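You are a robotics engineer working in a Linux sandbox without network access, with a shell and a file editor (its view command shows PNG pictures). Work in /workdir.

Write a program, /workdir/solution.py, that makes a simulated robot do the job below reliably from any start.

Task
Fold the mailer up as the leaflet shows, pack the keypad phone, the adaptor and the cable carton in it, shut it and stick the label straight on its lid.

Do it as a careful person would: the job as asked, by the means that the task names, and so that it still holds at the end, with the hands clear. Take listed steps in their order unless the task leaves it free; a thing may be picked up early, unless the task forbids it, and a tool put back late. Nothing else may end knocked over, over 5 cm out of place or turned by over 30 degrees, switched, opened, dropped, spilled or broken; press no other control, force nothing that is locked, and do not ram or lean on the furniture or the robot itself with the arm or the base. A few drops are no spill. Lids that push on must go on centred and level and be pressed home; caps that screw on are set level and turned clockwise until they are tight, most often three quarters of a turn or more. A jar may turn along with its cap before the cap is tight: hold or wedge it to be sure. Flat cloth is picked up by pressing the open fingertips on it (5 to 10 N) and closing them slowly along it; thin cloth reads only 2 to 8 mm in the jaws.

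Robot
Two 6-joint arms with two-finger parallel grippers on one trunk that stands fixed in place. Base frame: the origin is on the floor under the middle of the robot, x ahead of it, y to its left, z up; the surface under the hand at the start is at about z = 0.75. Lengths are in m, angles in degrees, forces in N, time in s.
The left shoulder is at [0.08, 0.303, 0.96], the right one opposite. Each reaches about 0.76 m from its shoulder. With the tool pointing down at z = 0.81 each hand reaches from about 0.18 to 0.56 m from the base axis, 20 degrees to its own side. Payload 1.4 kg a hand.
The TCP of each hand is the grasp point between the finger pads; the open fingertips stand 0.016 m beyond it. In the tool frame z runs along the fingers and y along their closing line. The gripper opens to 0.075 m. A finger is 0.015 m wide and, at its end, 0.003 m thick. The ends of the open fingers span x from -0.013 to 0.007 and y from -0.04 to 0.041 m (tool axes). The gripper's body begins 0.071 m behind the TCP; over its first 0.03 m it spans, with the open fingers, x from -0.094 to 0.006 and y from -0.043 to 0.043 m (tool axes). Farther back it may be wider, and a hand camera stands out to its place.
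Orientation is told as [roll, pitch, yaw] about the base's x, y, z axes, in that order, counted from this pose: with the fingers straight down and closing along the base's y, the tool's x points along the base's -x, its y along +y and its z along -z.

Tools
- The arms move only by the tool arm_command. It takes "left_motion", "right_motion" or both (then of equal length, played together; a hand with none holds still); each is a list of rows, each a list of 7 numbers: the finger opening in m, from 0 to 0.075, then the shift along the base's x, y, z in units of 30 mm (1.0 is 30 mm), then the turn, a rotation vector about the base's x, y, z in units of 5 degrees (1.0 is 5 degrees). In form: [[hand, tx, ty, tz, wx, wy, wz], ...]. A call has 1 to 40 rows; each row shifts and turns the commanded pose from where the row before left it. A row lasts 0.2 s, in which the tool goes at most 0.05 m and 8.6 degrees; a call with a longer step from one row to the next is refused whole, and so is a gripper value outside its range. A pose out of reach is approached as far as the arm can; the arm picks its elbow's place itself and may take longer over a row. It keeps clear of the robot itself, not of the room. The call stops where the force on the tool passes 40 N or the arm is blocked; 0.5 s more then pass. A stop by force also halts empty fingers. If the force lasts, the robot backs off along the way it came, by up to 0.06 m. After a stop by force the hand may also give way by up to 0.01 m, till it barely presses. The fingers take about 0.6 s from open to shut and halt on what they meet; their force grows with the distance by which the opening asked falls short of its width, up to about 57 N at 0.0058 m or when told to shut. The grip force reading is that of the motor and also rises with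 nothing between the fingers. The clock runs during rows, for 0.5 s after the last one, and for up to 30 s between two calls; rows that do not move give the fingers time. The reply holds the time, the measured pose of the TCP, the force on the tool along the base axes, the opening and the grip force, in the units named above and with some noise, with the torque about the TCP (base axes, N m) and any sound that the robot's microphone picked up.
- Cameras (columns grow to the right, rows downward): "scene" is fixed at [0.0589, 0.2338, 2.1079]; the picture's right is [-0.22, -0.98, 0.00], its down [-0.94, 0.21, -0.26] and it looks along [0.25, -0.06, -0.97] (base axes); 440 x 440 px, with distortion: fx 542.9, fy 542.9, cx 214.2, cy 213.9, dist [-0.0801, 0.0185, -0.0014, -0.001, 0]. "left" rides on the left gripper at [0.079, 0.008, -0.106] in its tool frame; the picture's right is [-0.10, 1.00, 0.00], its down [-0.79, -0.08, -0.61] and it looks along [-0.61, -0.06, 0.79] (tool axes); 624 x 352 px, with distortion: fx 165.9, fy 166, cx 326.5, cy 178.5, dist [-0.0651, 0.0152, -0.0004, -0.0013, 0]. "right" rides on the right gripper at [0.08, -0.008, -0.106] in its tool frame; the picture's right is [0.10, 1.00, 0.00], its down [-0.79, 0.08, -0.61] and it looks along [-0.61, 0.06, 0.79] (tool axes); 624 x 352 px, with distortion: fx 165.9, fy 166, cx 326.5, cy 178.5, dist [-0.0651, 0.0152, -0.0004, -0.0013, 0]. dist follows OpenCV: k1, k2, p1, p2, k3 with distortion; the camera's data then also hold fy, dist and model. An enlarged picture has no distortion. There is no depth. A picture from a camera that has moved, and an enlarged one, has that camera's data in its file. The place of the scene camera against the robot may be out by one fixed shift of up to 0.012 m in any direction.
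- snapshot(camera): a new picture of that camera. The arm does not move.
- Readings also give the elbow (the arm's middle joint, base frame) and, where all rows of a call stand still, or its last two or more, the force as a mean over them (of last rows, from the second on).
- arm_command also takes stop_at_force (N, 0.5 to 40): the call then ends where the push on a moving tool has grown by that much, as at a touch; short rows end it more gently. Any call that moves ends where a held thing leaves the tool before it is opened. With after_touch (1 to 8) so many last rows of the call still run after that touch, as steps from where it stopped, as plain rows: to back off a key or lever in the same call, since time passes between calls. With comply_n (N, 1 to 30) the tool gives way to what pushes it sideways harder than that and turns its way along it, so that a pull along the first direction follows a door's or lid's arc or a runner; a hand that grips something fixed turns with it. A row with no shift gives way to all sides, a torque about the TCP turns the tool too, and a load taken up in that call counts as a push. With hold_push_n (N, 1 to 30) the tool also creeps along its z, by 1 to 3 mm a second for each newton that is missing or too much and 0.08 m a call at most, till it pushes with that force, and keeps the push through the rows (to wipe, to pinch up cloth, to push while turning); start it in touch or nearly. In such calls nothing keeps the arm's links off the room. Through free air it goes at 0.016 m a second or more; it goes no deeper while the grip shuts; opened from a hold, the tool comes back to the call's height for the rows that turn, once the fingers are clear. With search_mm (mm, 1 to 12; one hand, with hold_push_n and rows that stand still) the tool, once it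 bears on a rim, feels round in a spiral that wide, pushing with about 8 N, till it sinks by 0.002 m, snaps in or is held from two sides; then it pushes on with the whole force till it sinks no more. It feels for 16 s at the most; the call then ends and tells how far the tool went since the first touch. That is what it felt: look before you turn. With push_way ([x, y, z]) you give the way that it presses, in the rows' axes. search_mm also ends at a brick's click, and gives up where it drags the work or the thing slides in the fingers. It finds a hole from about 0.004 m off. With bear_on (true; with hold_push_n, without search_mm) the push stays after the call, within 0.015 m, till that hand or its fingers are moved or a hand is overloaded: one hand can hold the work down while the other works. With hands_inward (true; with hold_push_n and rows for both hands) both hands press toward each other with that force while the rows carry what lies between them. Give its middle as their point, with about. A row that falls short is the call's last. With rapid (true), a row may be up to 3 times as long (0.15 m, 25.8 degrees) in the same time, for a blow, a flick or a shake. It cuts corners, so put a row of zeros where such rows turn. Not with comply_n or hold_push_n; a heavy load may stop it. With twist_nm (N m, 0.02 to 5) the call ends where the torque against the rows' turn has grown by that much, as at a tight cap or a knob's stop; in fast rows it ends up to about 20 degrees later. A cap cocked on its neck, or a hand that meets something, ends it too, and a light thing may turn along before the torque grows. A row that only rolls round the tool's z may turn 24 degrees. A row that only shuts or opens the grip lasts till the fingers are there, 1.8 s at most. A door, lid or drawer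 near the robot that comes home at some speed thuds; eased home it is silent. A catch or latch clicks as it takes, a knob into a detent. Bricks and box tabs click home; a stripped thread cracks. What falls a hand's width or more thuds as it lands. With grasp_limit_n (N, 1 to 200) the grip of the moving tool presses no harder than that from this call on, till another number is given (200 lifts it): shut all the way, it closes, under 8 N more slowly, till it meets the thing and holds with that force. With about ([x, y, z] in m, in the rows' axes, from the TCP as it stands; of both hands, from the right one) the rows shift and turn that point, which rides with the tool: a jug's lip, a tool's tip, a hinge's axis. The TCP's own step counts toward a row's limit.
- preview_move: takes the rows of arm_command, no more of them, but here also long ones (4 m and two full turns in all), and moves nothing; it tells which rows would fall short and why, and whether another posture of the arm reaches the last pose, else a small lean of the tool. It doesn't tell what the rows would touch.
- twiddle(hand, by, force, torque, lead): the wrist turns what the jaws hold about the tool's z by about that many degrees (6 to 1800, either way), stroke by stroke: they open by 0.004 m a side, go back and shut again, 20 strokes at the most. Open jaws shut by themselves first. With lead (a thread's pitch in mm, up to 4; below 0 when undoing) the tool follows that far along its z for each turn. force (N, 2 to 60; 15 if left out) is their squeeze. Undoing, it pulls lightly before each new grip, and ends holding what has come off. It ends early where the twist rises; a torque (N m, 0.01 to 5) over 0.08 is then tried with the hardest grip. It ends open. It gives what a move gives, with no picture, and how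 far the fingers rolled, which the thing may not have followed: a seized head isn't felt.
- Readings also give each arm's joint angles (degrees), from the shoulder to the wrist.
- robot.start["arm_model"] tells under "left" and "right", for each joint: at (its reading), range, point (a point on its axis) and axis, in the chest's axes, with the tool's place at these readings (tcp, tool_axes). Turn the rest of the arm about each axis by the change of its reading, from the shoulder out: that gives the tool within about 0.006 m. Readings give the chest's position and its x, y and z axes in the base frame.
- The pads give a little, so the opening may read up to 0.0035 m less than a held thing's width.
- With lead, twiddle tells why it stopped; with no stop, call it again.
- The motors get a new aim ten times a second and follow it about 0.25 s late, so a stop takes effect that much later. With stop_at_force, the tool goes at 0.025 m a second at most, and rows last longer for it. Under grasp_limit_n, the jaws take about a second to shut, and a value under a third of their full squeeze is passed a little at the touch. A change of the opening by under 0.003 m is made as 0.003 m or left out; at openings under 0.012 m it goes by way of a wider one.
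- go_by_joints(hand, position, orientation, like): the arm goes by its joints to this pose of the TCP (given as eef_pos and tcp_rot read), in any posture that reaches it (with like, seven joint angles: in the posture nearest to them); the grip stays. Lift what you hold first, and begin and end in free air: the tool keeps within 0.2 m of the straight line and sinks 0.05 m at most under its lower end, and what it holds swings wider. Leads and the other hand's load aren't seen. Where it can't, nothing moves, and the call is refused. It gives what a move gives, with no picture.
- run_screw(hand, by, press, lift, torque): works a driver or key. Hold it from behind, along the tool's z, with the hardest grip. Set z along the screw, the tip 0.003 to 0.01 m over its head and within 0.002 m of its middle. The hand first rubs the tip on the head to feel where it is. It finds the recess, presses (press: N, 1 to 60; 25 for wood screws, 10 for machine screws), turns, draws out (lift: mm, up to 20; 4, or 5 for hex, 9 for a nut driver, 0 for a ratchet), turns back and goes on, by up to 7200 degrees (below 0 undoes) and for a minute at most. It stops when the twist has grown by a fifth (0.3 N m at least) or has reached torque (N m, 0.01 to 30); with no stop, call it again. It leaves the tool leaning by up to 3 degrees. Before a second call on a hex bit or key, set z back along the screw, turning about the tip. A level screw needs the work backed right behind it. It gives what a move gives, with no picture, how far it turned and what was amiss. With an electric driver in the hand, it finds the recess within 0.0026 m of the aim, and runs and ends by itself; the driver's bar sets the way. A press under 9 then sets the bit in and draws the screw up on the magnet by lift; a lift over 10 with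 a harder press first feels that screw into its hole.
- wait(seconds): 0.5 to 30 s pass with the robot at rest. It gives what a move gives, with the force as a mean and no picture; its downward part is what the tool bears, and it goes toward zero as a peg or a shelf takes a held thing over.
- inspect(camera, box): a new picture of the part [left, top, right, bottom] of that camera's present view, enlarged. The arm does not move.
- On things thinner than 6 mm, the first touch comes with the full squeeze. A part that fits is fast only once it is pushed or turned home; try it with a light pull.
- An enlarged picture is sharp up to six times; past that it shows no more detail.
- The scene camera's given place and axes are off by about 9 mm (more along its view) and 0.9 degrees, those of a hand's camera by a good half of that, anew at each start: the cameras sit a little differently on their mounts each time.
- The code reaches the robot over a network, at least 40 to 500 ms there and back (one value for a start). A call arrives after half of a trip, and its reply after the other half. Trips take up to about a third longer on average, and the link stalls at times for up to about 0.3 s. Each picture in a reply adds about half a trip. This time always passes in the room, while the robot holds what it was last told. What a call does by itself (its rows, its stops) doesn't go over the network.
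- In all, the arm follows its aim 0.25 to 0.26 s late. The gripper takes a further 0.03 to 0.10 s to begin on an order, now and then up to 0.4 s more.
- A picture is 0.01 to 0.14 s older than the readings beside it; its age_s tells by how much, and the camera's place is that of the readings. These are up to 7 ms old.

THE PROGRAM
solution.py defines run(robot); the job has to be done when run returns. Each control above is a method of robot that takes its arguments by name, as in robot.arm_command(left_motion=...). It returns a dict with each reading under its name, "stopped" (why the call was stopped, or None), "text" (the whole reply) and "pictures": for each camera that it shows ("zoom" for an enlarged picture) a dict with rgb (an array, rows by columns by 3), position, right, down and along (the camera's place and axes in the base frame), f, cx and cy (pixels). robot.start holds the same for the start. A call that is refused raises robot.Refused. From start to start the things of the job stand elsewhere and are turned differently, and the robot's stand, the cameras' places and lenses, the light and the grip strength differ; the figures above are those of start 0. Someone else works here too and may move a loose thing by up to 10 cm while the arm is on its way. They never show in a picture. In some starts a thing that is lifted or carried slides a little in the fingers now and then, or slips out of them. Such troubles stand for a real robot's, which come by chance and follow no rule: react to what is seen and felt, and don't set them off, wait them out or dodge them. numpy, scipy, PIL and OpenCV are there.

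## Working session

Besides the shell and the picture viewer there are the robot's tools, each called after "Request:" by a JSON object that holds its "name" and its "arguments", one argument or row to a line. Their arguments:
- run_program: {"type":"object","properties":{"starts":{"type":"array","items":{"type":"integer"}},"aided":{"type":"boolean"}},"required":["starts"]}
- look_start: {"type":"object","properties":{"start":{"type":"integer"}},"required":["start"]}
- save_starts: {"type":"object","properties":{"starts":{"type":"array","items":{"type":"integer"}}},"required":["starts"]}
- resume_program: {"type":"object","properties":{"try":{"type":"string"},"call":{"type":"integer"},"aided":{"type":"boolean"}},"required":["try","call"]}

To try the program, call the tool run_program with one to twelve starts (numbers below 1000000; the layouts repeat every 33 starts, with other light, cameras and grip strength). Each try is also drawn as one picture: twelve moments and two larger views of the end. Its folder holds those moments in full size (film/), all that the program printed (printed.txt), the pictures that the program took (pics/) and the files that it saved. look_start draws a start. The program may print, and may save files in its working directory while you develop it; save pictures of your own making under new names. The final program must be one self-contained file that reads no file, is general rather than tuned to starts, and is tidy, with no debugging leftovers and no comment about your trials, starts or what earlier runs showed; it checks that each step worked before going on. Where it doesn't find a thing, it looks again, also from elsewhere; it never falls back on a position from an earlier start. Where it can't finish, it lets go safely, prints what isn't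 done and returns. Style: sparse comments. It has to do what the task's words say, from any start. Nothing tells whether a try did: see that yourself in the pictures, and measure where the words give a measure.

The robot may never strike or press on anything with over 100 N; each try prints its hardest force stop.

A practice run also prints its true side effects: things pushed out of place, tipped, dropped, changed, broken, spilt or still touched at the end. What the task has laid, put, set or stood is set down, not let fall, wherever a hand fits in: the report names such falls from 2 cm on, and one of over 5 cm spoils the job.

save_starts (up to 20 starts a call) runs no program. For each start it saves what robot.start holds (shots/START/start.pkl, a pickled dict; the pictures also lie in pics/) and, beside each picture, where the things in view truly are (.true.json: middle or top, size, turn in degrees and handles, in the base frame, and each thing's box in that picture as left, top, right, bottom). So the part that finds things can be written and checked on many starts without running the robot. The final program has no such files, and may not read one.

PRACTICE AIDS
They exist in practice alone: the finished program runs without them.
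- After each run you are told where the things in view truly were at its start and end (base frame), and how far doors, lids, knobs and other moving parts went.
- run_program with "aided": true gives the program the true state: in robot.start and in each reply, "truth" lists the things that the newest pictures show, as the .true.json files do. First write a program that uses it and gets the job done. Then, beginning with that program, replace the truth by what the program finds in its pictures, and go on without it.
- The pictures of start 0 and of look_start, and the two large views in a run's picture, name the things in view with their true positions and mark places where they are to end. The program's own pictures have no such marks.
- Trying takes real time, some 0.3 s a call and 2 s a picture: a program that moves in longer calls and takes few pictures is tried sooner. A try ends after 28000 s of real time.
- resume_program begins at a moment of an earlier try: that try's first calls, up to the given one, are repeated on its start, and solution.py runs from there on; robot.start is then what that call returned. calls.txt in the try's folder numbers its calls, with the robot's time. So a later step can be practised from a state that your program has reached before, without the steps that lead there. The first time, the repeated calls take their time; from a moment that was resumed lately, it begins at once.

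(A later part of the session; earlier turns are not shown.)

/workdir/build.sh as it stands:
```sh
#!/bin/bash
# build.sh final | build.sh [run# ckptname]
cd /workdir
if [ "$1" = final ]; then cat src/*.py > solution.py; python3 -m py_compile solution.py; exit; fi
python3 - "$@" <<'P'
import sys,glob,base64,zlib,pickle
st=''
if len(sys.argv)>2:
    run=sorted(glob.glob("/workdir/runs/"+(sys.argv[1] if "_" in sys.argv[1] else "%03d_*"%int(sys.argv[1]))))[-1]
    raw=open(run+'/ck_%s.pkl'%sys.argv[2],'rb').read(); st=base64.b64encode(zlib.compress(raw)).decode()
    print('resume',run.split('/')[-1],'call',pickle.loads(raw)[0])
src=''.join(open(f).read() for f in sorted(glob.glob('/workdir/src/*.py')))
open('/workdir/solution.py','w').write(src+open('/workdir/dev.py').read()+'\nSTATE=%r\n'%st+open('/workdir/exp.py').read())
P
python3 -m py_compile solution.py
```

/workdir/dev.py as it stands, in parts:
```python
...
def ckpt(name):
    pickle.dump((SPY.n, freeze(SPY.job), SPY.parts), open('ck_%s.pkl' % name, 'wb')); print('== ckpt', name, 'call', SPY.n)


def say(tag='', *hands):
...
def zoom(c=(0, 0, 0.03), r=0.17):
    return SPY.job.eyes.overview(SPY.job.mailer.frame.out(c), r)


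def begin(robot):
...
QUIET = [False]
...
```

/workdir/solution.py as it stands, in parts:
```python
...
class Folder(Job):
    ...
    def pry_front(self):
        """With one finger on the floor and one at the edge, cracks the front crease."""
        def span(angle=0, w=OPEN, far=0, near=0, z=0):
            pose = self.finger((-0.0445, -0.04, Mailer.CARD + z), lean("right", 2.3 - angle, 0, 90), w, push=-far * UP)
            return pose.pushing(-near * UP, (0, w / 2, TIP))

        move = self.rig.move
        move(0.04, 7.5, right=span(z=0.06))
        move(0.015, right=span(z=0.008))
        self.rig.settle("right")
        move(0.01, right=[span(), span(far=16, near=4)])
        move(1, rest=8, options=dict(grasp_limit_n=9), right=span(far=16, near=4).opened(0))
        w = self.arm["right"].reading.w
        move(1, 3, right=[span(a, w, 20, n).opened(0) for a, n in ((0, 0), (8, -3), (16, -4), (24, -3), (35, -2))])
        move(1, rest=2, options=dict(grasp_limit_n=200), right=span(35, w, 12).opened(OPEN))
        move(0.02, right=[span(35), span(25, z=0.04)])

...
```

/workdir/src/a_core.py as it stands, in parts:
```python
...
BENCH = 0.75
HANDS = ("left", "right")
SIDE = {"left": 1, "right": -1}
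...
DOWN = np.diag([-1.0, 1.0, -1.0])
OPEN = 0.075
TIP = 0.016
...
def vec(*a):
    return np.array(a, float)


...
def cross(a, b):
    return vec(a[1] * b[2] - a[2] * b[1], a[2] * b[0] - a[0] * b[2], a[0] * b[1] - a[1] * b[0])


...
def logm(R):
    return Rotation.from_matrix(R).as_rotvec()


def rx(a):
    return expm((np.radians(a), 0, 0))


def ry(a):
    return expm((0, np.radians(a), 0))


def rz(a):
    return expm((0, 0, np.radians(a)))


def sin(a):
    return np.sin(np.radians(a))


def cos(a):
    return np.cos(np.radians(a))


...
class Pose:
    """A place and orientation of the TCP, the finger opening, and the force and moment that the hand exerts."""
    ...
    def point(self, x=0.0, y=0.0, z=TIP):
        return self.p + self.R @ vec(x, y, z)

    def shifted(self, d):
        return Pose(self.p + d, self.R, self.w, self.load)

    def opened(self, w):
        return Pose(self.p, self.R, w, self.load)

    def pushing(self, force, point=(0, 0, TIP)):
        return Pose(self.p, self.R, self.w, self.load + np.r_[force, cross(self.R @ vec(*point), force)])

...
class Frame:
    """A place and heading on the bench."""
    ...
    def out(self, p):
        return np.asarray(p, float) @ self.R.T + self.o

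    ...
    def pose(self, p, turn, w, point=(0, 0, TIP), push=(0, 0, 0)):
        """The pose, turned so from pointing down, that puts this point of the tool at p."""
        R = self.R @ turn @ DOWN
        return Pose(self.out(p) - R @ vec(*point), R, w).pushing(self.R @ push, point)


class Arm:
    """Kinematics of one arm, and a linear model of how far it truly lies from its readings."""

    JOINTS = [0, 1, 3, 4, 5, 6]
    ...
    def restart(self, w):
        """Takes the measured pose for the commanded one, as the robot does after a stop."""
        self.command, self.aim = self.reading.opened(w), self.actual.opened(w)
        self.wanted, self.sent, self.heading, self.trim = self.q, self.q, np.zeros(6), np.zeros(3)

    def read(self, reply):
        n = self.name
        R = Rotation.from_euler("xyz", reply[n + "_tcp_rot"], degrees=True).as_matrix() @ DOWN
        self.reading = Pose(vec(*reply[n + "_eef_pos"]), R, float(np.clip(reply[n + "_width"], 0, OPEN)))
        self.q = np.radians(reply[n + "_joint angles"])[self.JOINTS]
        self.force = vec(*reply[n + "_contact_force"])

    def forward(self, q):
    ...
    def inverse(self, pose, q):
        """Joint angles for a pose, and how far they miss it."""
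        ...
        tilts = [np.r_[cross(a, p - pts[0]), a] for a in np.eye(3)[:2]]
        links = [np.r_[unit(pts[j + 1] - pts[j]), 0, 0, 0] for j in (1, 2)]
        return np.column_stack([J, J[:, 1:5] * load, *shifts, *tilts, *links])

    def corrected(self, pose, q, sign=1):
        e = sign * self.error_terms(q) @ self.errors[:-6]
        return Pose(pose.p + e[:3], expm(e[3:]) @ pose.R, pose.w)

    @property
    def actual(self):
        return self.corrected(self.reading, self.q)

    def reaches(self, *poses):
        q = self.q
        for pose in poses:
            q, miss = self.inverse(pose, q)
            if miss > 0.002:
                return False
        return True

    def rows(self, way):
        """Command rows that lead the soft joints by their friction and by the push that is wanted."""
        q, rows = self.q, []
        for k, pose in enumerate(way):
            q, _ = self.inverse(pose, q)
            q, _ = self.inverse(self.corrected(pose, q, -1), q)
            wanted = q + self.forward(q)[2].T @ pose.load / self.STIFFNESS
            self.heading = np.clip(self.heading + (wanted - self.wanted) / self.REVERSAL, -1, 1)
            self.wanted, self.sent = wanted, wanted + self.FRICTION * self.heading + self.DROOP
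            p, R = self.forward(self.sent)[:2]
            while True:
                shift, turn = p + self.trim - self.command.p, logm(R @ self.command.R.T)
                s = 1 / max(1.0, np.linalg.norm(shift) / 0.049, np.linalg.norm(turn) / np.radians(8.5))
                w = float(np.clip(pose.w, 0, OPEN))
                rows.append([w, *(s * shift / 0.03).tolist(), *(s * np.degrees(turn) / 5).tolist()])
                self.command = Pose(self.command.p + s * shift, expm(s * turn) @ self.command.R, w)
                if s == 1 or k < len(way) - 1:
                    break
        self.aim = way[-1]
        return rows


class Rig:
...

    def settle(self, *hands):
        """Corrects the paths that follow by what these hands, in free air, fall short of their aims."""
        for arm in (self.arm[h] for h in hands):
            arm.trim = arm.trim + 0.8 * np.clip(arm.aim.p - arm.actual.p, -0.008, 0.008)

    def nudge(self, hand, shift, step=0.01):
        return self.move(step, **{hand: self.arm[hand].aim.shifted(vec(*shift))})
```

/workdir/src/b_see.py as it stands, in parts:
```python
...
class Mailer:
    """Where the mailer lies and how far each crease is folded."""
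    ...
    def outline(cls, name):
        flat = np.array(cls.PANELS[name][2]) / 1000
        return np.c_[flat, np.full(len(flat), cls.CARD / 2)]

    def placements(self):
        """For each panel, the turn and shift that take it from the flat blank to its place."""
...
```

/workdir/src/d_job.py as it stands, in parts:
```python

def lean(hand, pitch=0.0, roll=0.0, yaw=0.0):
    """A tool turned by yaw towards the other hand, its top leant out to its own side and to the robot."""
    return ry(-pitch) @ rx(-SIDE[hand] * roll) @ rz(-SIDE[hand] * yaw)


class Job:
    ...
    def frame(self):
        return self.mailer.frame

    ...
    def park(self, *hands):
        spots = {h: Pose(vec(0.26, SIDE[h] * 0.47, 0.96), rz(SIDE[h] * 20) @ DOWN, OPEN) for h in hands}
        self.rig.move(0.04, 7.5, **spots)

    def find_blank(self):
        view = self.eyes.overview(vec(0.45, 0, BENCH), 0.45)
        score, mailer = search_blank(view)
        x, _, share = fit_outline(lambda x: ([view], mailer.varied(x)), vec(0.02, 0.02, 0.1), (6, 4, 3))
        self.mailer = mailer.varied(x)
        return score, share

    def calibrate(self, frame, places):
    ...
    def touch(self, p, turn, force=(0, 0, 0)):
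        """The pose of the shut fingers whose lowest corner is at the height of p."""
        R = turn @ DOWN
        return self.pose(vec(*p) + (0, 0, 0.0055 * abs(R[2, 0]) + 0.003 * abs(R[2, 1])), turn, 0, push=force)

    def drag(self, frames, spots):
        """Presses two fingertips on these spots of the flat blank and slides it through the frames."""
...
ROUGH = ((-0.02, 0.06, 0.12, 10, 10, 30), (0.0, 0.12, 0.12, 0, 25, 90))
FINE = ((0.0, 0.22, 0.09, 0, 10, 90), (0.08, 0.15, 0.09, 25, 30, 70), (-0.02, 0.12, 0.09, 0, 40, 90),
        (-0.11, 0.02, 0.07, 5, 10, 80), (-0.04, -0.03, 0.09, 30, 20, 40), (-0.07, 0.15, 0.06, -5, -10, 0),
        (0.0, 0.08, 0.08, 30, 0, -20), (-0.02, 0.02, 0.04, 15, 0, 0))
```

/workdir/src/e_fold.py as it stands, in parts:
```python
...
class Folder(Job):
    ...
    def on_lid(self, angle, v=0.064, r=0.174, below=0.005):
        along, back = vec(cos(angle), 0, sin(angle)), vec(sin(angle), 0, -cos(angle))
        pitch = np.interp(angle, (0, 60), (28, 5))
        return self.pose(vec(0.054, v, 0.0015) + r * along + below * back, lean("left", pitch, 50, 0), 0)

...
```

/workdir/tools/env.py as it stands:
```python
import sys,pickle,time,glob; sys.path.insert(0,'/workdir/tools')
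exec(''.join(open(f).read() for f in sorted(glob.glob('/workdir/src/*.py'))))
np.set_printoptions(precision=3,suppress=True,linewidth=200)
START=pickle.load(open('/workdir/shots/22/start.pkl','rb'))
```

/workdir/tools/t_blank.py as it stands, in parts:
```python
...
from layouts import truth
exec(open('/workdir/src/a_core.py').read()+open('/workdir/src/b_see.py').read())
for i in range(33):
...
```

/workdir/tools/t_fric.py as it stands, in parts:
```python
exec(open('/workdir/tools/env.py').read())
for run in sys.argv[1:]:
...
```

View /workdir/runs/035_start22/film/11_194s.png

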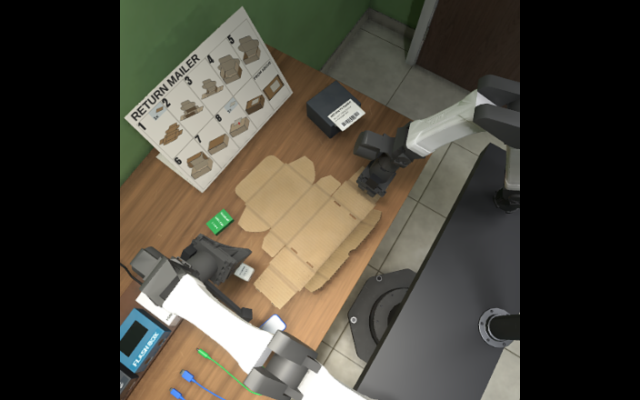

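```bash
cd /workdir
cat > tools/chk.py <<'E'
exec(open('/workdir/tools/env.py').read())
ARMS={h:Arm(h,START) for h in HANDS}
for a in ARMS.values(): a.errors=a.errors*0
def hand_points(w):
    P=[];tag=[]
    zs=np.array([.016,-.009,-.023,-.034,-.04,-.05,-.06]);xl=[-.005,-.028,-.042,-.055,-.062,-.085,-.085];th=[.003,.009,.013,.017,.02,.026,.028]
    for s in (1,-1):
        for z in np.arange(.016,-.061,-.004):
            x0=np.interp(-z,-zs,xl);t=np.interp(-z,-zs,th)
            for x in np.linspace(x0,.006,max(3,int((.006-x0)/.005))):
                for y in (0,t): P.append((x,s*(w/2+y),z));tag.append('tip' if z>.009 else 'fin')
    for z in (-.06,-.072,-.083):
        for x in np.linspace(-.094,.006,11):
            for y in np.linspace(-.045,.045,10): P.append((x,y,z));tag.append('body')
    for z in np.arange(-.09,-.2,-.015):
        for a in range(0,360,30): P.append((-.044+.03*cos(a),.03*sin(a),z));tag.append('motor')
    for x in np.linspace(0,.1,8):
        for y in (-.02,0,.02):
            for z in (-.098,-.135): P.append((x,y,z));tag.append('cam')
    return np.array(P),np.array(tag)
def world(pose):
    P,t=hand_points(pose.w);return P@pose.R.T+pose.p,t
def clearance(pose,mailer,limit=.012):
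    P,t=world(pose);out={}
    def note(name,d):
        for grp in ('tip','fin','rest'):
            m=(t==grp) if grp!='rest' else ~np.isin(t,('tip','fin'))
            i=np.flatnonzero(m)[d[m].argmin()]
            if d[i]<limit: out[name+':'+t[i]]=int(round(d[i]*1000))
    note('bench',P[:,2]-BENCH)
    if mailer is not None:
      for name,(R,tt) in mailer.placements().items():
        Q=(P-tt)@R;poly=(Mailer.outline(name)[:,:2]*1000).astype(np.float32);dz=abs(Q[:,2]-.0015)-.0015
        d=np.full(len(P),1.)
        for i in np.flatnonzero(dz<limit):
            e=max(0,-cv2.pointPolygonTest(poly,(float(Q[i,0]*1000),float(Q[i,1]*1000)),True))/1000
            d[i]=np.hypot(e,max(dz[i],0)) if e else dz[i]
        note(''.join(x[0] for x in name.split()[:-1])+name.split()[-1],d)
    return out
def ik(hand,pose,q=None):
    a=ARMS[hand];q=a.q if q is None else q
    for _ in range(4):
        q,miss=a.inverse(pose,q)
        if miss<.001:break
    return q,miss
def deck(pose):
    return min(pose.point(.096,0,-.12)[0]-.17,pose.point(-.02,0,-.06)[0]-.215)
def report(hand,poses,mailers=None,tags=None,limit=.008):
    q=None
    for k,p in enumerate(poses):
        q,miss=ik(hand,p,q);m=mailers[k] if isinstance(mailers,list) else mailers
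        print(tags[k] if tags is not None else k,np.round(np.degrees(q)).astype(int),'MISS %.0f'%(miss*1000) if miss>.001 else '','DECK %.0f'%(deck(p)*1000) if deck(p)<0.005 else '',' '.join('%s=%d'%x for x in clearance(p,m,limit).items()))
def apart(a,b):
    from scipy.spatial import cKDTree
    return int(1000*cKDTree(world(a)[0]).query(world(b)[0])[0].min())
class FakeRobot: start=START
def job(x=.41,y=0,yaw=0,**folds):
    Top=Job
    while Top.__subclasses__(): Top=Top.__subclasses__()[0]
    j=Top(FakeRobot());j.mailer=Mailer(Frame(x,y,yaw),{k.replace('_',' '):v for k,v in folds.items()});return j
E
cat > /tmp/t.py <<'E'
exec(open('/workdir/tools/chk.py').read())
j=job(.403)
print(np.degrees(ARMS['left'].limits))
angs=[4,20,45,75,100,135,165]
report('left',[j.on_lid(a) for a in angs],[Mailer(j.frame,{'back':a,'front':40}) for a in angs],angs)
for x0 in (.41,.37):
  for pitch,roll,yaw in [(28,50,0),(35,45,0),(35,45,20),(35,45,-20),(40,40,30),(40,40,-30),(30,45,180),(20,45,-60),(30,40,-90),(40,40,0),(45,35,0)]:
    j=job(x0)
    p=j.pose((.228,.064,.015),lean('left',pitch,roll,yaw),0)
    report('left',[p],Mailer(j.frame,{'back':8}),[(x0,pitch,roll,yaw)])
E
python3 /tmp/t.py
```

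```text
[[-148.  173.]
 [ -88.  118.]
 [   2.  175.]
 [ -88.   88.]
 [   2.  178.]
 [-118.  118.]]
4 [10 79 39 26 45 12]   bench:tip=4 bench:fin=7 lid:tip=1 lid:fin=-1 tuck:tip=-1 tuck:fin=-1 lwing:fin=5
20 [10 79 34 43 44 13] MISS 53  lid:tip=0 lid:fin=0 tuck:tip=-1 tuck:fin=-1 lwing:fin=7
45 [10 73 34 60 43 15] MISS 59  lid:tip=1 lid:fin=2 tuck:tip=-1 tuck:fin=-1
75 [11 48 62 52 42 17]   lid:tip=2 lid:fin=6 tuck:tip=-1 tuck:fin=-1
100 [13 30 92 39 43 20]   lid:tip=5 tuck:tip=-1 tuck:fin=-1
135 [ 17  16 124  17  44  25]   lid:tip=5 tuck:tip=-1 tuck:fin=0
165 [ 20  22 141  -9  46  29]   lid:tip=3 lid:fin=7 tuck:tip=-1 tuck:fin=3
(0.41, 28, 50, 0) [10 80 37 26 45 12]   lid:tip=6 lid:fin=-1 tuck:tip=1 tuck:fin=-1 lwing:fin=3
(0.41, 35, 45, 0) [11 70 57 10 52 12]   lid:tip=6 lid:fin=-1 tuck:tip=0 tuck:fin=-1 lwing:fin=3
(0.41, 35, 45, 20) [12 68 61  8 53 -7]   bench:cam=0 lid:tip=6 lid:fin=-1 tuck:tip=0 tuck:fin=-1 lwing:fin=1
(0.41, 35, 45, -20) [10 72 55 11 51 31]   lid:tip=5 lid:fin=-1 tuck:tip=2 tuck:fin=-1 lwing:fin=0 lwing:body=8
(0.41, 40, 40, 30) [ 15  62  72  -1  60 -17]   bench:cam=0 lid:tip=6 lid:fin=-1 tuck:tip=0 tuck:fin=-1 lwing:fin=1
(0.41, 40, 40, -30) [11 67 66  1 57 40]   lid:tip=5 lid:fin=-1 tuck:tip=2 tuck:fin=-1 lwing:fin=-1 lwing:body=3
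(0.41, 30, 45, 180) [ 11  65  87 -10  51 116] MISS 272  bench:fin=-2 bench:body=-13 lid:tip=6 lid:fin=-1 tuck:tip=2 tuck:fin=-1 lwing:fin=-1 lwing:body=1
(0.41, 20, 45, -60) [ 8 87 34 40 48 70] MISS 61  bench:body=-1 lid:tip=4 lid:fin=-1 tuck:tip=2 tuck:fin=-1 lwing:fin=3
(0.41, 30, 40, -90) [  9  70  64  10  55 100]   bench:fin=0 bench:body=-9 lid:tip=4 lid:fin=-1 tuck:tip=1 tuck:fin=-1 lwing:fin=-1 lwing:body=5
(0.41, 40, 40, 0) [13 65 67  1 59 11]   bench:cam=8 lid:tip=6 lid:fin=-1 tuck:tip=0 tuck:fin=-1 lwing:fin=2
(0.41, 45, 35, 0) [15 61 75 -7 66 11]   bench:cam=2 lid:tip=6 lid:fin=-1 tuck:tip=0 tuck:fin=-1 lbear:cam=2 lwing:fin=-1
(0.37, 28, 50, 0) [10 67 65 11 46 13]   lid:tip=6 lid:fin=-1 tuck:tip=1 tuck:fin=-1 lwing:fin=3
(0.37, 35, 45, 0) [12 61 76 -1 53 12]   lid:tip=6 lid:fin=-1 tuck:tip=0 tuck:fin=-1 lwing:fin=3
(0.37, 35, 45, 20) [13 59 79 -2 54 -6]   bench:cam=0 lid:tip=6 lid:fin=-1 tuck:tip=0 tuck:fin=-1 lwing:fin=1
(0.37, 35, 45, -20) [11 63 75  0 52 31]   lid:tip=5 lid:fin=-1 tuck:tip=2 tuck:fin=-1 lwing:fin=0 lwing:body=8
(0.37, 40, 40, 30) [ 16  54  88 -10  61 -16]   bench:cam=0 lid:tip=6 lid:fin=-1 tuck:tip=0 tuck:fin=-1 lwing:fin=1
(0.37, 40, 40, -30) [12 59 83 -9 58 41]   lid:tip=5 lid:fin=-1 tuck:tip=2 tuck:fin=-1 lwing:fin=-1 lwing:body=3
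(0.37, 30, 45, 180) [ 11  60 100 -19  51 116] MISS 275  bench:fin=-2 bench:body=-13 lid:tip=6 lid:fin=-1 tuck:tip=2 tuck:fin=-1 lwing:fin=-1 lwing:body=1
(0.37, 20, 45, -60) [ 9 71 59 22 49 71]   bench:body=-1 lid:tip=4 lid:fin=-1 tuck:tip=2 tuck:fin=-1 lwing:fin=3
(0.37, 30, 40, -90) [ 10  62  82   0  56 101]   bench:fin=0 bench:body=-9 lid:tip=4 lid:fin=-1 tuck:tip=1 tuck:fin=-1 lwing:fin=-1 lwing:body=5
(0.37, 40, 40, 0) [14 57 84 -8 60 12]   bench:cam=8 lid:tip=6 lid:fin=-1 tuck:tip=0 tuck:fin=-1 lwing:fin=2
(0.37, 45, 35, 0) [ 16  54  91 -16  67  12]   bench:cam=2 lid:tip=6 lid:fin=-1 tuck:tip=0 tuck:fin=-1 lbear:cam=2 lwing:fin=-1
```

```bash
cd /workdir
sed -n '/^def run/,$p' runs/024_start22/solution.py; cat runs/024_start22/printed.txt | head -30; tail -5 runs/024_start22/calls.txt
```

```text
def run(robot):
    j=begin(robot); rig=j.rig; L,R='left','right'
    j.park(*HANDS); j.find_blank()
    j.calibrate(j.frame,ROUGH)
    j.drag([Frame(0.41,j.frame.o[1],0)],{h:(0,SIDE[h]*0.085) for h in HANDS}); print(j.find_blank(),j.frame.o,j.frame.yaw)
    print(j.calibrate(j.frame,FINE),j.frame.o,j.frame.yaw)
    say('cal'); ckpt('cal')
    TL=lean(L,5,35,90)
    P=lambda u,z,p=13,f=(0,0,0),v=-0.03: j.touch((u,v,z),lean(R,p,20,90),f)
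    H=lambda z,f=(0,0,0): j.touch((0.042,-0.005,z),TL,f)
    rig.move(0.04,7.5,left=H(0.08),right=P(-0.127,0.08))
    rig.move(0.015,left=H(0.012),right=P(-0.127,0.012)); rig.settle(L,R); say('over',L,R)
    rig.move(0.01,left=[H(0.003),H(0.003,(0,0,-14))],right=[P(-0.127,0),P(-0.127,0,f=(0,0,-2.5))]); say('down',L,R)
    rig.move(0.005,right=P(-0.119,0,f=(5,0,-2.5))); say('in',L,R)
    rig.move(0.005,right=[P(-0.119,0,f=(5,0,z)) for z in (-2,-1.5,-1,-0.5)]); say('unload',R)
    def A(a,f=4.5): return P(-0.054-0.065*cos(a),0.065*sin(a),13-a*0.4,(f*cos(a),0,-f*sin(a)))
    rig.move(0.02,right=[A(a) for a in (10,20,30,40,50)]); say('a50',R)
    rig.move(0.02,right=[A(50,0),P(-0.135,0.05,0),P(-0.14,0.02,35)]); say('off',R)
    rig.move(0.01,right=[P(-0.135,0.002,35)]); say('low',R)
    rig.move(0.005,right=[P(-0.108,0.002,35)]); say('under',R)
    def arc(a,r=0.05): return j.pose((-0.054-r*cos(a)-0.004*sin(a),-0.03-0.025*a/170,0.0015+r*sin(a)+0.005*max(0,-cos(a))),lean(R,35-20*a/170,20+10*a/170,90),0)
    for a0,a1 in ((10,30),(30,60),(60,90),(90,130),(130,168)):
        rig.move(0.006,right=[arc(a) for a in np.linspace(a0,a1,4)]); say('arc%d'%a1,R)
    rig.move(0.008,right=[arc(a) for a in (150,130,110,90,75)]+[arc(75,0.09)]); say('back',R)
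    zoom(); ckpt('front')
(np.float64(0.8901753682024169), np.float64(1.0)) [ 0.404 -0.001  0.75 ] -3.3181325919418954
[0.034 0.231 0.11  0.252 0.233 0.317 0.996 0.278 0.454 0.426 0.111 0.231 0.646 1.241 1.934 0.101 0.492 0.831 0.776] [ 0.403 -0.001  0.75 ] -3.518501264603722
63 cal m[10 -2 2] -0 
== ckpt cal call 63
65 over L[41 -5 16] F[-1 1 2] w0 R[-127 -31 13] F[0 0 2] w0 m[10 -2 2] -0 
66 down L[37 -2 0] F[0 1 17] w0 R[-128 -31 4] F[-2 -2 8] w0 m[10 -2 1] -0 
67 in L[37 -2 0] F[0 1 18] w0 R[-97 -29 9] F[-1 -1 1] w0 m[10 -2 1] -0 
68 unload R[-90 -23 15] F[0 -1 -1] w0 m[10 -2 1] -0 
69 a50 R[-79 -31 48] F[-2 -1 -1] w0 m[10 -2 1] -0 
70 off R[-139 -31 25] F[0 1 1] w0 m[10 -2 1] -0 
71 low R[-134 -31 7] F[-1 1 0] w0 m[10 -2 1] -0 
72 under R[-116 -30 7] F[-11 -4 11] w0 m[10 -2 1] -0 
73 arc30 R[-99 -32 30] F[1 -1 -1] w0 m[10 -2 1] -0 
74 arc60 R[-83 -37 48] F[0 0 -1] w0 m[10 -2 1] -0 
75 arc90 R[-56 -41 55] F[-1 -1 1] w0 m[10 -2 1] -0 
76 arc130 R[-23 -47 46] F[-2 -1 1] w0 m[10 -2 1] -0 
77 arc168 R[-12 -50 22] F[-7 -5 5] w0 m[10 -2 1] -0 
78 back R[-81 -39 91] F[0 0 -1] w0 m[10 -2 1] -0 
== ckpt front call 79
75 121.2 s arm_command
76 124.0 s arm_command
77 126.3 s arm_command
78 131.0 s arm_command
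79 131.3 s inspect
```

```bash
cd /workdir; python3 - <<'E'
import re
s=open('src/a_core.py').read()
s=s.replace('''        return Pose(self.out(p) - R @ vec(*point), R, w).pushing(self.R @ push, point)
''','''        return Pose(self.out(p) - R @ vec(*point), R, w).pushing(self.R @ push, point)

    def swung(self, pose, pivot, turn):
        pivot, turn = self.out(pivot), self.R @ turn @ self.R.T
        return Pose(pivot + turn @ (pose.p - pivot), turn @ pose.R, pose.w, pose.load)
''')
s=s.replace("self.wanted, self.sent, self.heading, self.trim = self.q, self.q, np.zeros(6), np.zeros(3)","self.wanted, self.heading, self.bias = self.q, np.zeros(6), np.zeros(3)")
s=s.replace('''            wanted = q + self.forward(q)[2].T @ pose.load / self.STIFFNESS
            self.heading = np.clip(self.heading + (wanted - self.wanted) / self.REVERSAL, -1, 1)
            self.wanted, self.sent = wanted, wanted + self.FRICTION * self.heading + self.DROOP
            p, R = self.forward(self.sent)[:2]
            while True:
                shift, turn = p + self.trim - self.command.p, logm(R @ self.command.R.T)''','''            wanted = q + self.forward(q)[2].T @ pose.pushing(self.bias).load / self.STIFFNESS
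            self.heading = np.clip(self.heading + (wanted - self.wanted) / self.REVERSAL, -1, 1)
            self.wanted = wanted
            p, R = self.forward(wanted + self.FRICTION * self.heading + self.DROOP)[:2]
            while True:
                shift, turn = p - self.command.p, logm(R @ self.command.R.T)''')
s=s.replace('''    def rows(self, way):''','''    @property
    def lag(self):
        return self.aim.point() - self.actual.point()

    def lean_in(self, most):
        """Adds the push that makes up for the lag, up to so many newtons in the soft directions."""
        _, R, J, _ = self.forward(self.q)
        J = J[:3] + np.cross(J[3:].T, TIP * R[:, 2]).T
        give, ways = np.linalg.eigh(J / self.STIFFNESS @ J.T)
        most = np.maximum(most, 0.004 / give)
        self.bias = ways @ np.clip(self.bias @ ways + 0.75 * (self.lag @ ways) / give, -most, most)

    def rows(self, way):''')
i=s.index('    def settle(self, *hands):'); k=s.index('    def nudge(')
s=s[:i]+'''    def follow(self, hand, poses, step=0.01, most=4.0, within=0.002):
        """Goes through the poses, making up for light loads as they show; says whether it got there."""
        arm = self.arm[hand]
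        for k, pose in enumerate(poses + poses[-1:] * 3):
            if not self.move(step, **{hand: pose}):
                return False
            if k >= len(poses) - 1 and np.linalg.norm(arm.lag) < within:
                return True
            arm.lean_in(most)
        return np.linalg.norm(arm.lag) < 3 * within

    def relax(self, hand):
        self.arm[hand].bias = np.zeros(3)

'''+s[k:]
open('src/a_core.py','w').write(s)
E
cat > src/e_fold.py <<'E'


UP = vec(0, 0, 1)
FRONT_CREASE, BACK_CREASE = vec(-0.054, 0, 0.0015), vec(0.054, 0, 0.0015)


class Folder(Job):
    def finger(self, p, turn, w=0.0, side=(1, 0, 0), push=(0, 0, 0)):
        """The pose that puts the end of the pad on that side at p."""
        y = np.sign((turn @ DOWN)[:, 1] @ vec(*side)) * w / 2
        return self.pose(p, turn, w, (0, y, TIP), push)

    def hold(self, hand, u, v, turn, force=20):
        on, arm = self.touch((u, v, Mailer.CARD), turn), self.arm[hand]
        self.rig.move(0.04, 7.5, **{hand: on.shifted(0.07 * UP)})
        self.rig.move(0.015, **{hand: [on.shifted(0.006 * UP), on, on.pushing(-0.6 * force * UP)]})
        self.rig.move(0.015, **{hand: on.shifted(-arm.lag * UP).pushing(-force * UP)})

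    def let_go(self, hand, way=0.09 * UP):
        aim = self.arm[hand].aim
        free = Pose(aim.p, aim.R, aim.w)
        self.rig.relax(hand)
        self.rig.move(0.025, **{hand: [free, free.shifted(0.1 * way), free.shifted(way)]})

    def pry_front(self):
        """With one finger on the floor and one at the edge, cracks the front crease."""
        def span(angle=0, w=OPEN, far=0, near=0, z=0):
            pose = self.finger((-0.0445, -0.04, Mailer.CARD + z), lean("right", 2.3 - angle, 0, 90), w, push=-far * UP)
            return pose.pushing(-near * UP, (0, w / 2, TIP))

        move = self.rig.move
        move(0.04, 7.5, right=span(z=0.06))
        self.rig.follow("right", [span(z=0.008)], 0.015, 0)
        move(0.01, right=[span(), span(far=16, near=4)])
        move(1, rest=8, options=dict(grasp_limit_n=9), right=span(far=16, near=4).opened(0))
        w = self.arm["right"].reading.w
        move(1, 3, right=[span(a, w, 20, n).opened(0) for a, n in ((0, 0), (8, -3), (16, -4), (24, -3), (35, -2))])
        move(1, rest=2, options=dict(grasp_limit_n=200), right=span(35, w, 12).opened(OPEN))
        self.rig.relax("right")
        move(0.02, right=[span(35), span(25, z=0.04)])

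    def on_front(self, hand, angle, w=0.0, reach=0.036, roll=0, floor=0):
        """Fingers astride the front wall, which stands at this angle on a floor raised about the back crease."""
        flat = self.pose(FRONT_CREASE + (-reach, SIDE[hand] * 0.045, 0), lean(hand, 90, roll, 90), w)
        return self.frame.swung(self.frame.swung(flat, FRONT_CREASE, ry(angle)), BACK_CREASE, ry(floor))

    def under_front(self, u, z):
        return self.finger((u, -0.045, z), lean("right", 45, 0, 90), 0.028, (-1, 0, 0))

    def crack_back(self):
        move, follow = self.rig.move, self.rig.follow
        move(0.04, 7.5, right=self.under_front(-0.128, 0.05))
        self.hold("left", 0.088, 0.07, lean("left", -3, 42, 90))
        follow("right", [self.under_front(-0.128, 0.012)], most=0)
        move(0.005, right=[self.under_front(-0.126, 0.0065), self.under_front(-0.105, 0.0065)])
        follow("right", [self.on_front("right", 45, 0.028, reach) for reach in (0.048, 0.036)], 0.006, 2)
        move(0.008, rest=3, right=self.on_front("right", 45))
        self.rig.relax("right")
        follow("right", [self.on_front("right", 45 - f / 7, floor=f) for f in (12, 25, 40, 55, 70)], within=0.004)
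        self.rig.relax("right")
        move(0.012, right=[self.on_front("right", 45 - f / 7, floor=f) for f in (55, 40, 25)])
        self.let_go("left", vec(0, 0.06, 0.09))
        move(0.01, right=[self.on_front("right", 45, floor=12)] + [self.on_front("right", a) for a in (45, 65, 85, 108)])
        move(0.01, right=[self.on_front("right", a) for a in (85, 68, 52)])
        move(0.008, rest=1, right=self.on_front("right", 52, 0.03))
        move(0.02, right=self.on_front("right", 52, 0.03, 0.1))

    def on_wing(self, angle, away=0.0):
        below = np.interp(angle, (25, 60, 90, 160), (0.026, 0.016, 0.007, 0.005)) + away
        v = np.interp(angle, (60, 110), (0.11, 0.085))
        along, back = vec(cos(angle), 0, sin(angle)), vec(sin(angle), 0, -cos(angle))
        turn = lean("left", np.interp(angle, (25, 90), (12, 0)), 58, 0)
        return self.pose(BACK_CREASE + (0, v, 0) + 0.122 * along + below * back, turn, 0)

    def raise_back(self):
        move, follow = self.rig.move, self.rig.follow
        self.hold("right", 0, -0.175, lean("right", 5, 20, 0), 14)
        start = self.on_wing(22)
        outside = start.shifted(self.frame.R @ vec(0, 0.05, 0))
        move(0.04, 7.5, left=outside.shifted(0.07 * UP))
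        move(0.015, left=[outside, start])
        follow("left", [self.on_wing(a) for a in (*range(35, 160, 15), 162)], 0.015, within=0.004)
        self.rig.relax("left")
        move(0.02, left=[self.on_wing(a) for a in (145, 130, 115, 100, 85, 70)])
        self.let_go("left", self.frame.R @ vec(0, 0.09, 0.02))
        self.let_go("right")
E
cat > /tmp/t.py <<'E'
exec(open('/workdir/tools/chk.py').read())
for y0 in (.02,.13):
  j=job(.385,y0);print('y0',y0)
  H=j.touch((.088,.07,.003),lean("left", -3, 42, 90))
  report('left',[H],j.mailer)
  report('right',[j.under_front(-.128,.012),j.under_front(-.105,.0065),j.on_front('right',45,.028,.048)],Mailer(j.frame,{'front':12}))
  for f in (0,40,55,70):
    fr=Frame(.385,y0,0);T=ry(f);piv=fr.out(BACK_CREASE);fr.o=piv+T@(fr.o-piv);fr.R=T
    m=Mailer(fr,{'front':45-f/7,'back':f});p=j.on_front('right',45-f/7,floor=f)
    report('right',[p],m,[f]);print('   L',clearance(H,m,.01),apart(p,H))
  report('right',[j.on_front('right',a) for a in (108,)],None)
  HR=j.touch((0,-.175,.003),lean("right", 5, 20, 0))
  report('right',[HR],[Mailer(j.frame,{'front':50,'back':160})])
  angs=[22,35,50,65,80,95,110,125,140,162]
  report('left',[j.on_wing(a) for a in angs],[Mailer(j.frame,{'back':a,'front':50}) for a in angs],angs)
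E
python3 /tmp/t.py
```

```text
y0 0.02
0 [ 16  48  90  31  49 -69]   bench:tip=3 back:tip=0 back:fin=6
0 [ 76  34 125   8 133 -19]  DECK -2 
1 [ 72  35 125   3 132 -24]   bench:tip=4 front:tip=2 front:fin=-1
2 [ 71  32 124   6 132 -26]   
0 [ 70  34 124   3 132 -27]   front:tip=-1 front:fin=-1
   L {'bench:tip': 3, 'bench:fin': 9, 'back:tip': 0, 'back:fin': 6} 150
40 [ 51  32  89  52  98 -39]   front:tip=-1 front:fin=-1
   L {'bench:tip': 3, 'bench:fin': 9, 'back:tip': 0, 'back:fin': 6} 72
55 [ 44  45  63  74  89 -46]   front:tip=-1 front:fin=-1
   L {'bench:tip': 3, 'bench:fin': 9, 'back:tip': 0, 'back:fin': 6} 58
70 [ 39  71  34  86  81 -52] MISS 106  front:tip=-1 front:fin=-1
   L {'bench:tip': 3, 'bench:fin': 9, 'back:tip': 0, 'back:fin': 6} 57
0 [ 43  57  64  73  78 -48]   
0 [ 13  35 113  23  72  14]   bench:tip=3 rtop:tip=7 rinner:tip=0 rinner:fin=7
22 [ 2 72 53 40 32  3]   lwing:fin=-1
35 [ 2 68 55 44 32  3]   lwing:fin=-1
50 [ 2 61 61 48 32  3]   lwing:fin=-1
65 [ 2 54 70 48 32  4]   lwing:tip=5 lwing:fin=-1
80 [ 3 46 81 46 32  6]   lwing:tip=2 lwing:fin=-1
95 [ 4 40 92 41 32  8]   lid:tip=6 lwing:tip=-1 lwing:fin=-1
110 [  6  34 104  33  32  11]   lid:tip=0 lid:fin=5 lwing:tip=-1 lwing:fin=-1
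125 [  6  31 113  26  33  12]   lid:tip=0 lid:fin=6 lwing:tip=-1 lwing:fin=0
140 [  7  30 121  18  33  13]   lid:tip=1 lwing:tip=-1 lwing:fin=0
162 [  7  34 129   5  33  14]   lid:tip=2 lwing:tip=-1 lwing:fin=2
y0 0.13
0 [  1  48  90  44  48 -88]   bench:tip=3 back:tip=0 back:fin=6
0 [ 80  50  91  28 134 -14]  DECK -2 
1 [ 77  52  91  25 133 -18]   bench:tip=4 front:tip=2 front:fin=-1
2 [ 76  49  90  27 133 -20]   
0 [ 75  50  90  25 133 -21]   front:tip=-1 front:fin=-1
   L {'bench:tip': 3, 'bench:fin': 9, 'back:tip': 0, 'back:fin': 6} 150
40 [ 59  56  47  71  99 -31]   front:tip=-1 front:fin=-1
   L {'bench:tip': 3, 'bench:fin': 9, 'back:tip': 0, 'back:fin': 6} 72
55 [ 53  76  34  86  88 -37] MISS 146  front:tip=-1 front:fin=-1
   L {'bench:tip': 3, 'bench:fin': 9, 'back:tip': 0, 'back:fin': 6} 58
70 [ 47  87  34  86  79 -44] MISS 257  front:tip=-1 front:fin=-1
   L {'bench:tip': 3, 'bench:fin': 9, 'back:tip': 0, 'back:fin': 6} 57
0 [ 52  86  34  86  76 -40] MISS 144  
0 [ 29  40 103  23  75  30]   bench:tip=3 rtop:tip=7 rinner:tip=0 rinner:fin=7
22 [-10  87  34  76  31 -19] MISS 75  lwing:fin=-1
35 [-10  82  34  79  32 -20] MISS 54  lwing:fin=-1
50 [-11  74  36  80  32 -20]   lwing:fin=-1
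65 [-11  64  51  78  33 -20]   lwing:tip=5 lwing:fin=-1
80 [-11  55  66  74  33 -20]   lwing:tip=2 lwing:fin=-1
95 [-10  47  79  70  33 -19]   lid:tip=6 lwing:tip=-1 lwing:fin=-1
110 [-10  41  92  63  33 -19]   lid:tip=0 lid:fin=5 lwing:tip=-1 lwing:fin=-1
125 [-11  38 102  58  34 -20]   lid:tip=0 lid:fin=6 lwing:tip=-1 lwing:fin=0
140 [-12  37 110  52  34 -22]   lid:tip=1 lwing:tip=-1 lwing:fin=0
162 [-13  40 117  42  34 -23]   lid:tip=2 lwing:tip=-1 lwing:fin=2
```

```bash
cd /workdir; python3 - <<'E'
s=open('src/d_job.py').read()
s=s.replace('''def lean(hand, pitch=0.0, roll=0.0, yaw=0.0):
    """A tool turned by yaw towards the other hand, its top leant out to its own side and to the robot."""
    return ry(-pitch) @ rx(-SIDE[hand] * roll) @ rz(-SIDE[hand] * yaw)''','''def lean(hand, pitch=0.0, roll=0.0, yaw=0.0, swing=0.0):
    """A tool turned by yaw towards the other hand, its top leant out to its own side and to the robot,
    and the whole then swung round from that side towards the robot."""
    return rz(SIDE[hand] * swing) @ ry(-pitch) @ rx(-SIDE[hand] * roll) @ rz(-SIDE[hand] * yaw)''')
open('src/d_job.py','w').write(s)
s=open('src/e_fold.py').read()
s=s.replace('''def on_front(self, hand, angle, w=0.0, reach=0.036, roll=0, floor=0):''','''def on_front(self, hand, angle, w=0.0, reach=0.036, floor=0):''')
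s=s.replace('''SIDE[hand] * 0.045, 0), lean(hand, 90, roll, 90), w)''','''SIDE[hand] * 0.055, 0), lean(hand, 90, 28, 90), w)''')
s=s.replace('''self.finger((u, -0.045, z), lean("right", 45, 0, 90), 0.028, (-1, 0, 0))''','''self.finger((u, -0.055, z), lean("right", 45, 28, 90), 0.028, (-1, 0, 0))''')
s=s.replace('45 - f / 7','45 - 0.55 * f')
s=s.replace('''turn = lean("left", np.interp(angle, (25, 90), (12, 0)), 58, 0)''','''turn = lean("left", 0, 58, 0, np.interp(angle, (25, 90), (28, 0)))''')
open('src/e_fold.py','w').write(s)
E
sed -i 's/45-f\/7/45-.55*f/g; s/(.02,.13)/(0,.11)/' /tmp/t.py; python3 /tmp/t.py
```

```text
y0 0
0 [ 18  49  89  29  50 -66]   bench:tip=3 back:tip=0 back:fin=6
0 [ 68  24 162 -53 114 -44]  DECK -2 bench:tip=8
1 [ 63  27 160 -56 110 -48]   bench:tip=2 bench:fin=6 front:tip=0 front:fin=-1
2 [ 61  20 160 -49 109 -49]   
0 [ 59  24 159 -52 107 -50]   front:tip=-1 front:fin=-1
   L {'bench:tip': 3, 'bench:fin': 9, 'back:tip': 0, 'back:fin': 6} 185
40 [ 45   3 138   1  87 -51]   front:tip=-1 front:fin=-1
   L {'bench:tip': 3, 'bench:fin': 9, 'back:tip': 0, 'back:fin': 6} 137
55 [ 39   6 125  16  80 -53]   front:tip=-1 front:fin=-1
   L {'bench:tip': 3, 'bench:fin': 9, 'back:tip': 0, 'back:fin': 6} 121
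70 [ 34  14 110  29  74 -55]   front:tip=-1 front:fin=-1
   L {'bench:tip': 3, 'bench:fin': 9, 'back:tip': 0, 'back:fin': 6} 108
0 [ 30  37  99  43  57 -55]   
0 [ 10  34 114  23  71  11]   bench:tip=3 rtop:tip=7 rinner:tip=0 rinner:fin=7
22 [ 4 57 91 -9 44 50]   lwing:fin=-1
35 [ 4 53 90  1 41 44]   lwing:fin=-1
50 [ 4 50 87 14 38 36]   lwing:fin=-1
65 [ 4 46 87 25 35 27]   lwing:tip=5 lwing:fin=-1
80 [ 5 43 88 34 33 18]   lwing:tip=2 lwing:fin=-1
95 [ 7 39 93 36 33 13]   lid:tip=6 lwing:tip=-1 lwing:fin=-1
110 [  9  34 105  28  33  16]   lid:tip=0 lid:fin=5 lwing:tip=-1 lwing:fin=-1
125 [ 10  30 114  20  33  18]   lid:tip=0 lid:fin=6 lwing:tip=-1 lwing:fin=0
140 [ 10  29 122  12  33  19]   lid:tip=1 lwing:tip=-1 lwing:fin=0
162 [ 11  34 130  -1  34  20]   lid:tip=2 lwing:tip=-1 lwing:fin=2
y0 0.11
0 [  4  47  91  41  48 -84]   bench:tip=3 back:tip=0 back:fin=6
0 [ 76  33 137 -34 119 -38]  DECK -2 bench:tip=8
1 [ 72  35 135 -36 117 -41]   bench:tip=2 bench:fin=6 front:tip=0 front:fin=-1
2 [ 71  31 135 -32 116 -42]   
0 [ 69  33 134 -34 115 -43]   front:tip=-1 front:fin=-1
   L {'bench:tip': 3, 'bench:fin': 9, 'back:tip': 0, 'back:fin': 6} 185
40 [ 57  20 117   6  95 -41]   front:tip=-1 front:fin=-1
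   L {'bench:tip': 3, 'bench:fin': 9, 'back:tip': 0, 'back:fin': 6} 137
55 [ 52  22 105  19  87 -42]   front:tip=-1 front:fin=-1
   L {'bench:tip': 3, 'bench:fin': 9, 'back:tip': 0, 'back:fin': 6} 121
70 [ 47  28  90  32  80 -44]   front:tip=-1 front:fin=-1
   L {'bench:tip': 3, 'bench:fin': 9, 'back:tip': 0, 'back:fin': 6} 108
0 [ 42  48  79  44  58 -41]   
0 [ 26  39 106  22  74  27]   bench:tip=3 rtop:tip=7 rinner:tip=0 rinner:fin=7
22 [-9 59 84 10 37 32]   lwing:fin=-1
35 [-10  56  81  22  35  25]   lwing:fin=-1
50 [-10  54  76  38  33  14]   lwing:fin=-1
65 [-10  52  74  52  32   2]   lwing:tip=5 lwing:fin=-1
80 [-9 50 75 62 32 -8]   lwing:tip=2 lwing:fin=-1
95 [ -8  45  82  64  33 -14]   lid:tip=6 lwing:tip=-1 lwing:fin=-1
110 [ -7  39  95  58  33 -14]   lid:tip=0 lid:fin=5 lwing:tip=-1 lwing:fin=-1
125 [ -8  36 104  52  33 -15]   lid:tip=0 lid:fin=6 lwing:tip=-1 lwing:fin=0
140 [ -8  35 112  46  33 -16]   lid:tip=1 lwing:tip=-1 lwing:fin=0
162 [ -9  38 120  36  33 -17]   lid:tip=2 lwing:tip=-1 lwing:fin=2
```

```bash
cd /workdir; sed -i 's/lean(hand, 90, 28, 90)/lean(hand, 90, 18, 90)/; s/lean("right", 45, 28, 90)/lean("right", 42, 18, 90)/' src/e_fold.py
cat > exp.py <<'E'
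def run(robot):
    j=begin(robot)
    QUIET[0]=True
    j.park(*HANDS); j.find_blank()
    j.calibrate(j.frame,ROUGH)
    j.drag([Frame(0.397,0.015,0)],{h:(0,SIDE[h]*0.085) for h in HANDS}); print(j.find_blank(),j.frame.o,j.frame.yaw)
    j.calibrate(j.frame,FINE); print(j.frame.o,j.frame.yaw)
    say('cal'); ckpt('cal'); QUIET[0]=False
    j.pry_front(); ckpt('pried')
    j.crack_back(); ckpt('cracked')
    j.raise_back(); ckpt('back'); zoom((0.03,0,0.08),0.25)
E
./build.sh
```

```text
(no output)
```

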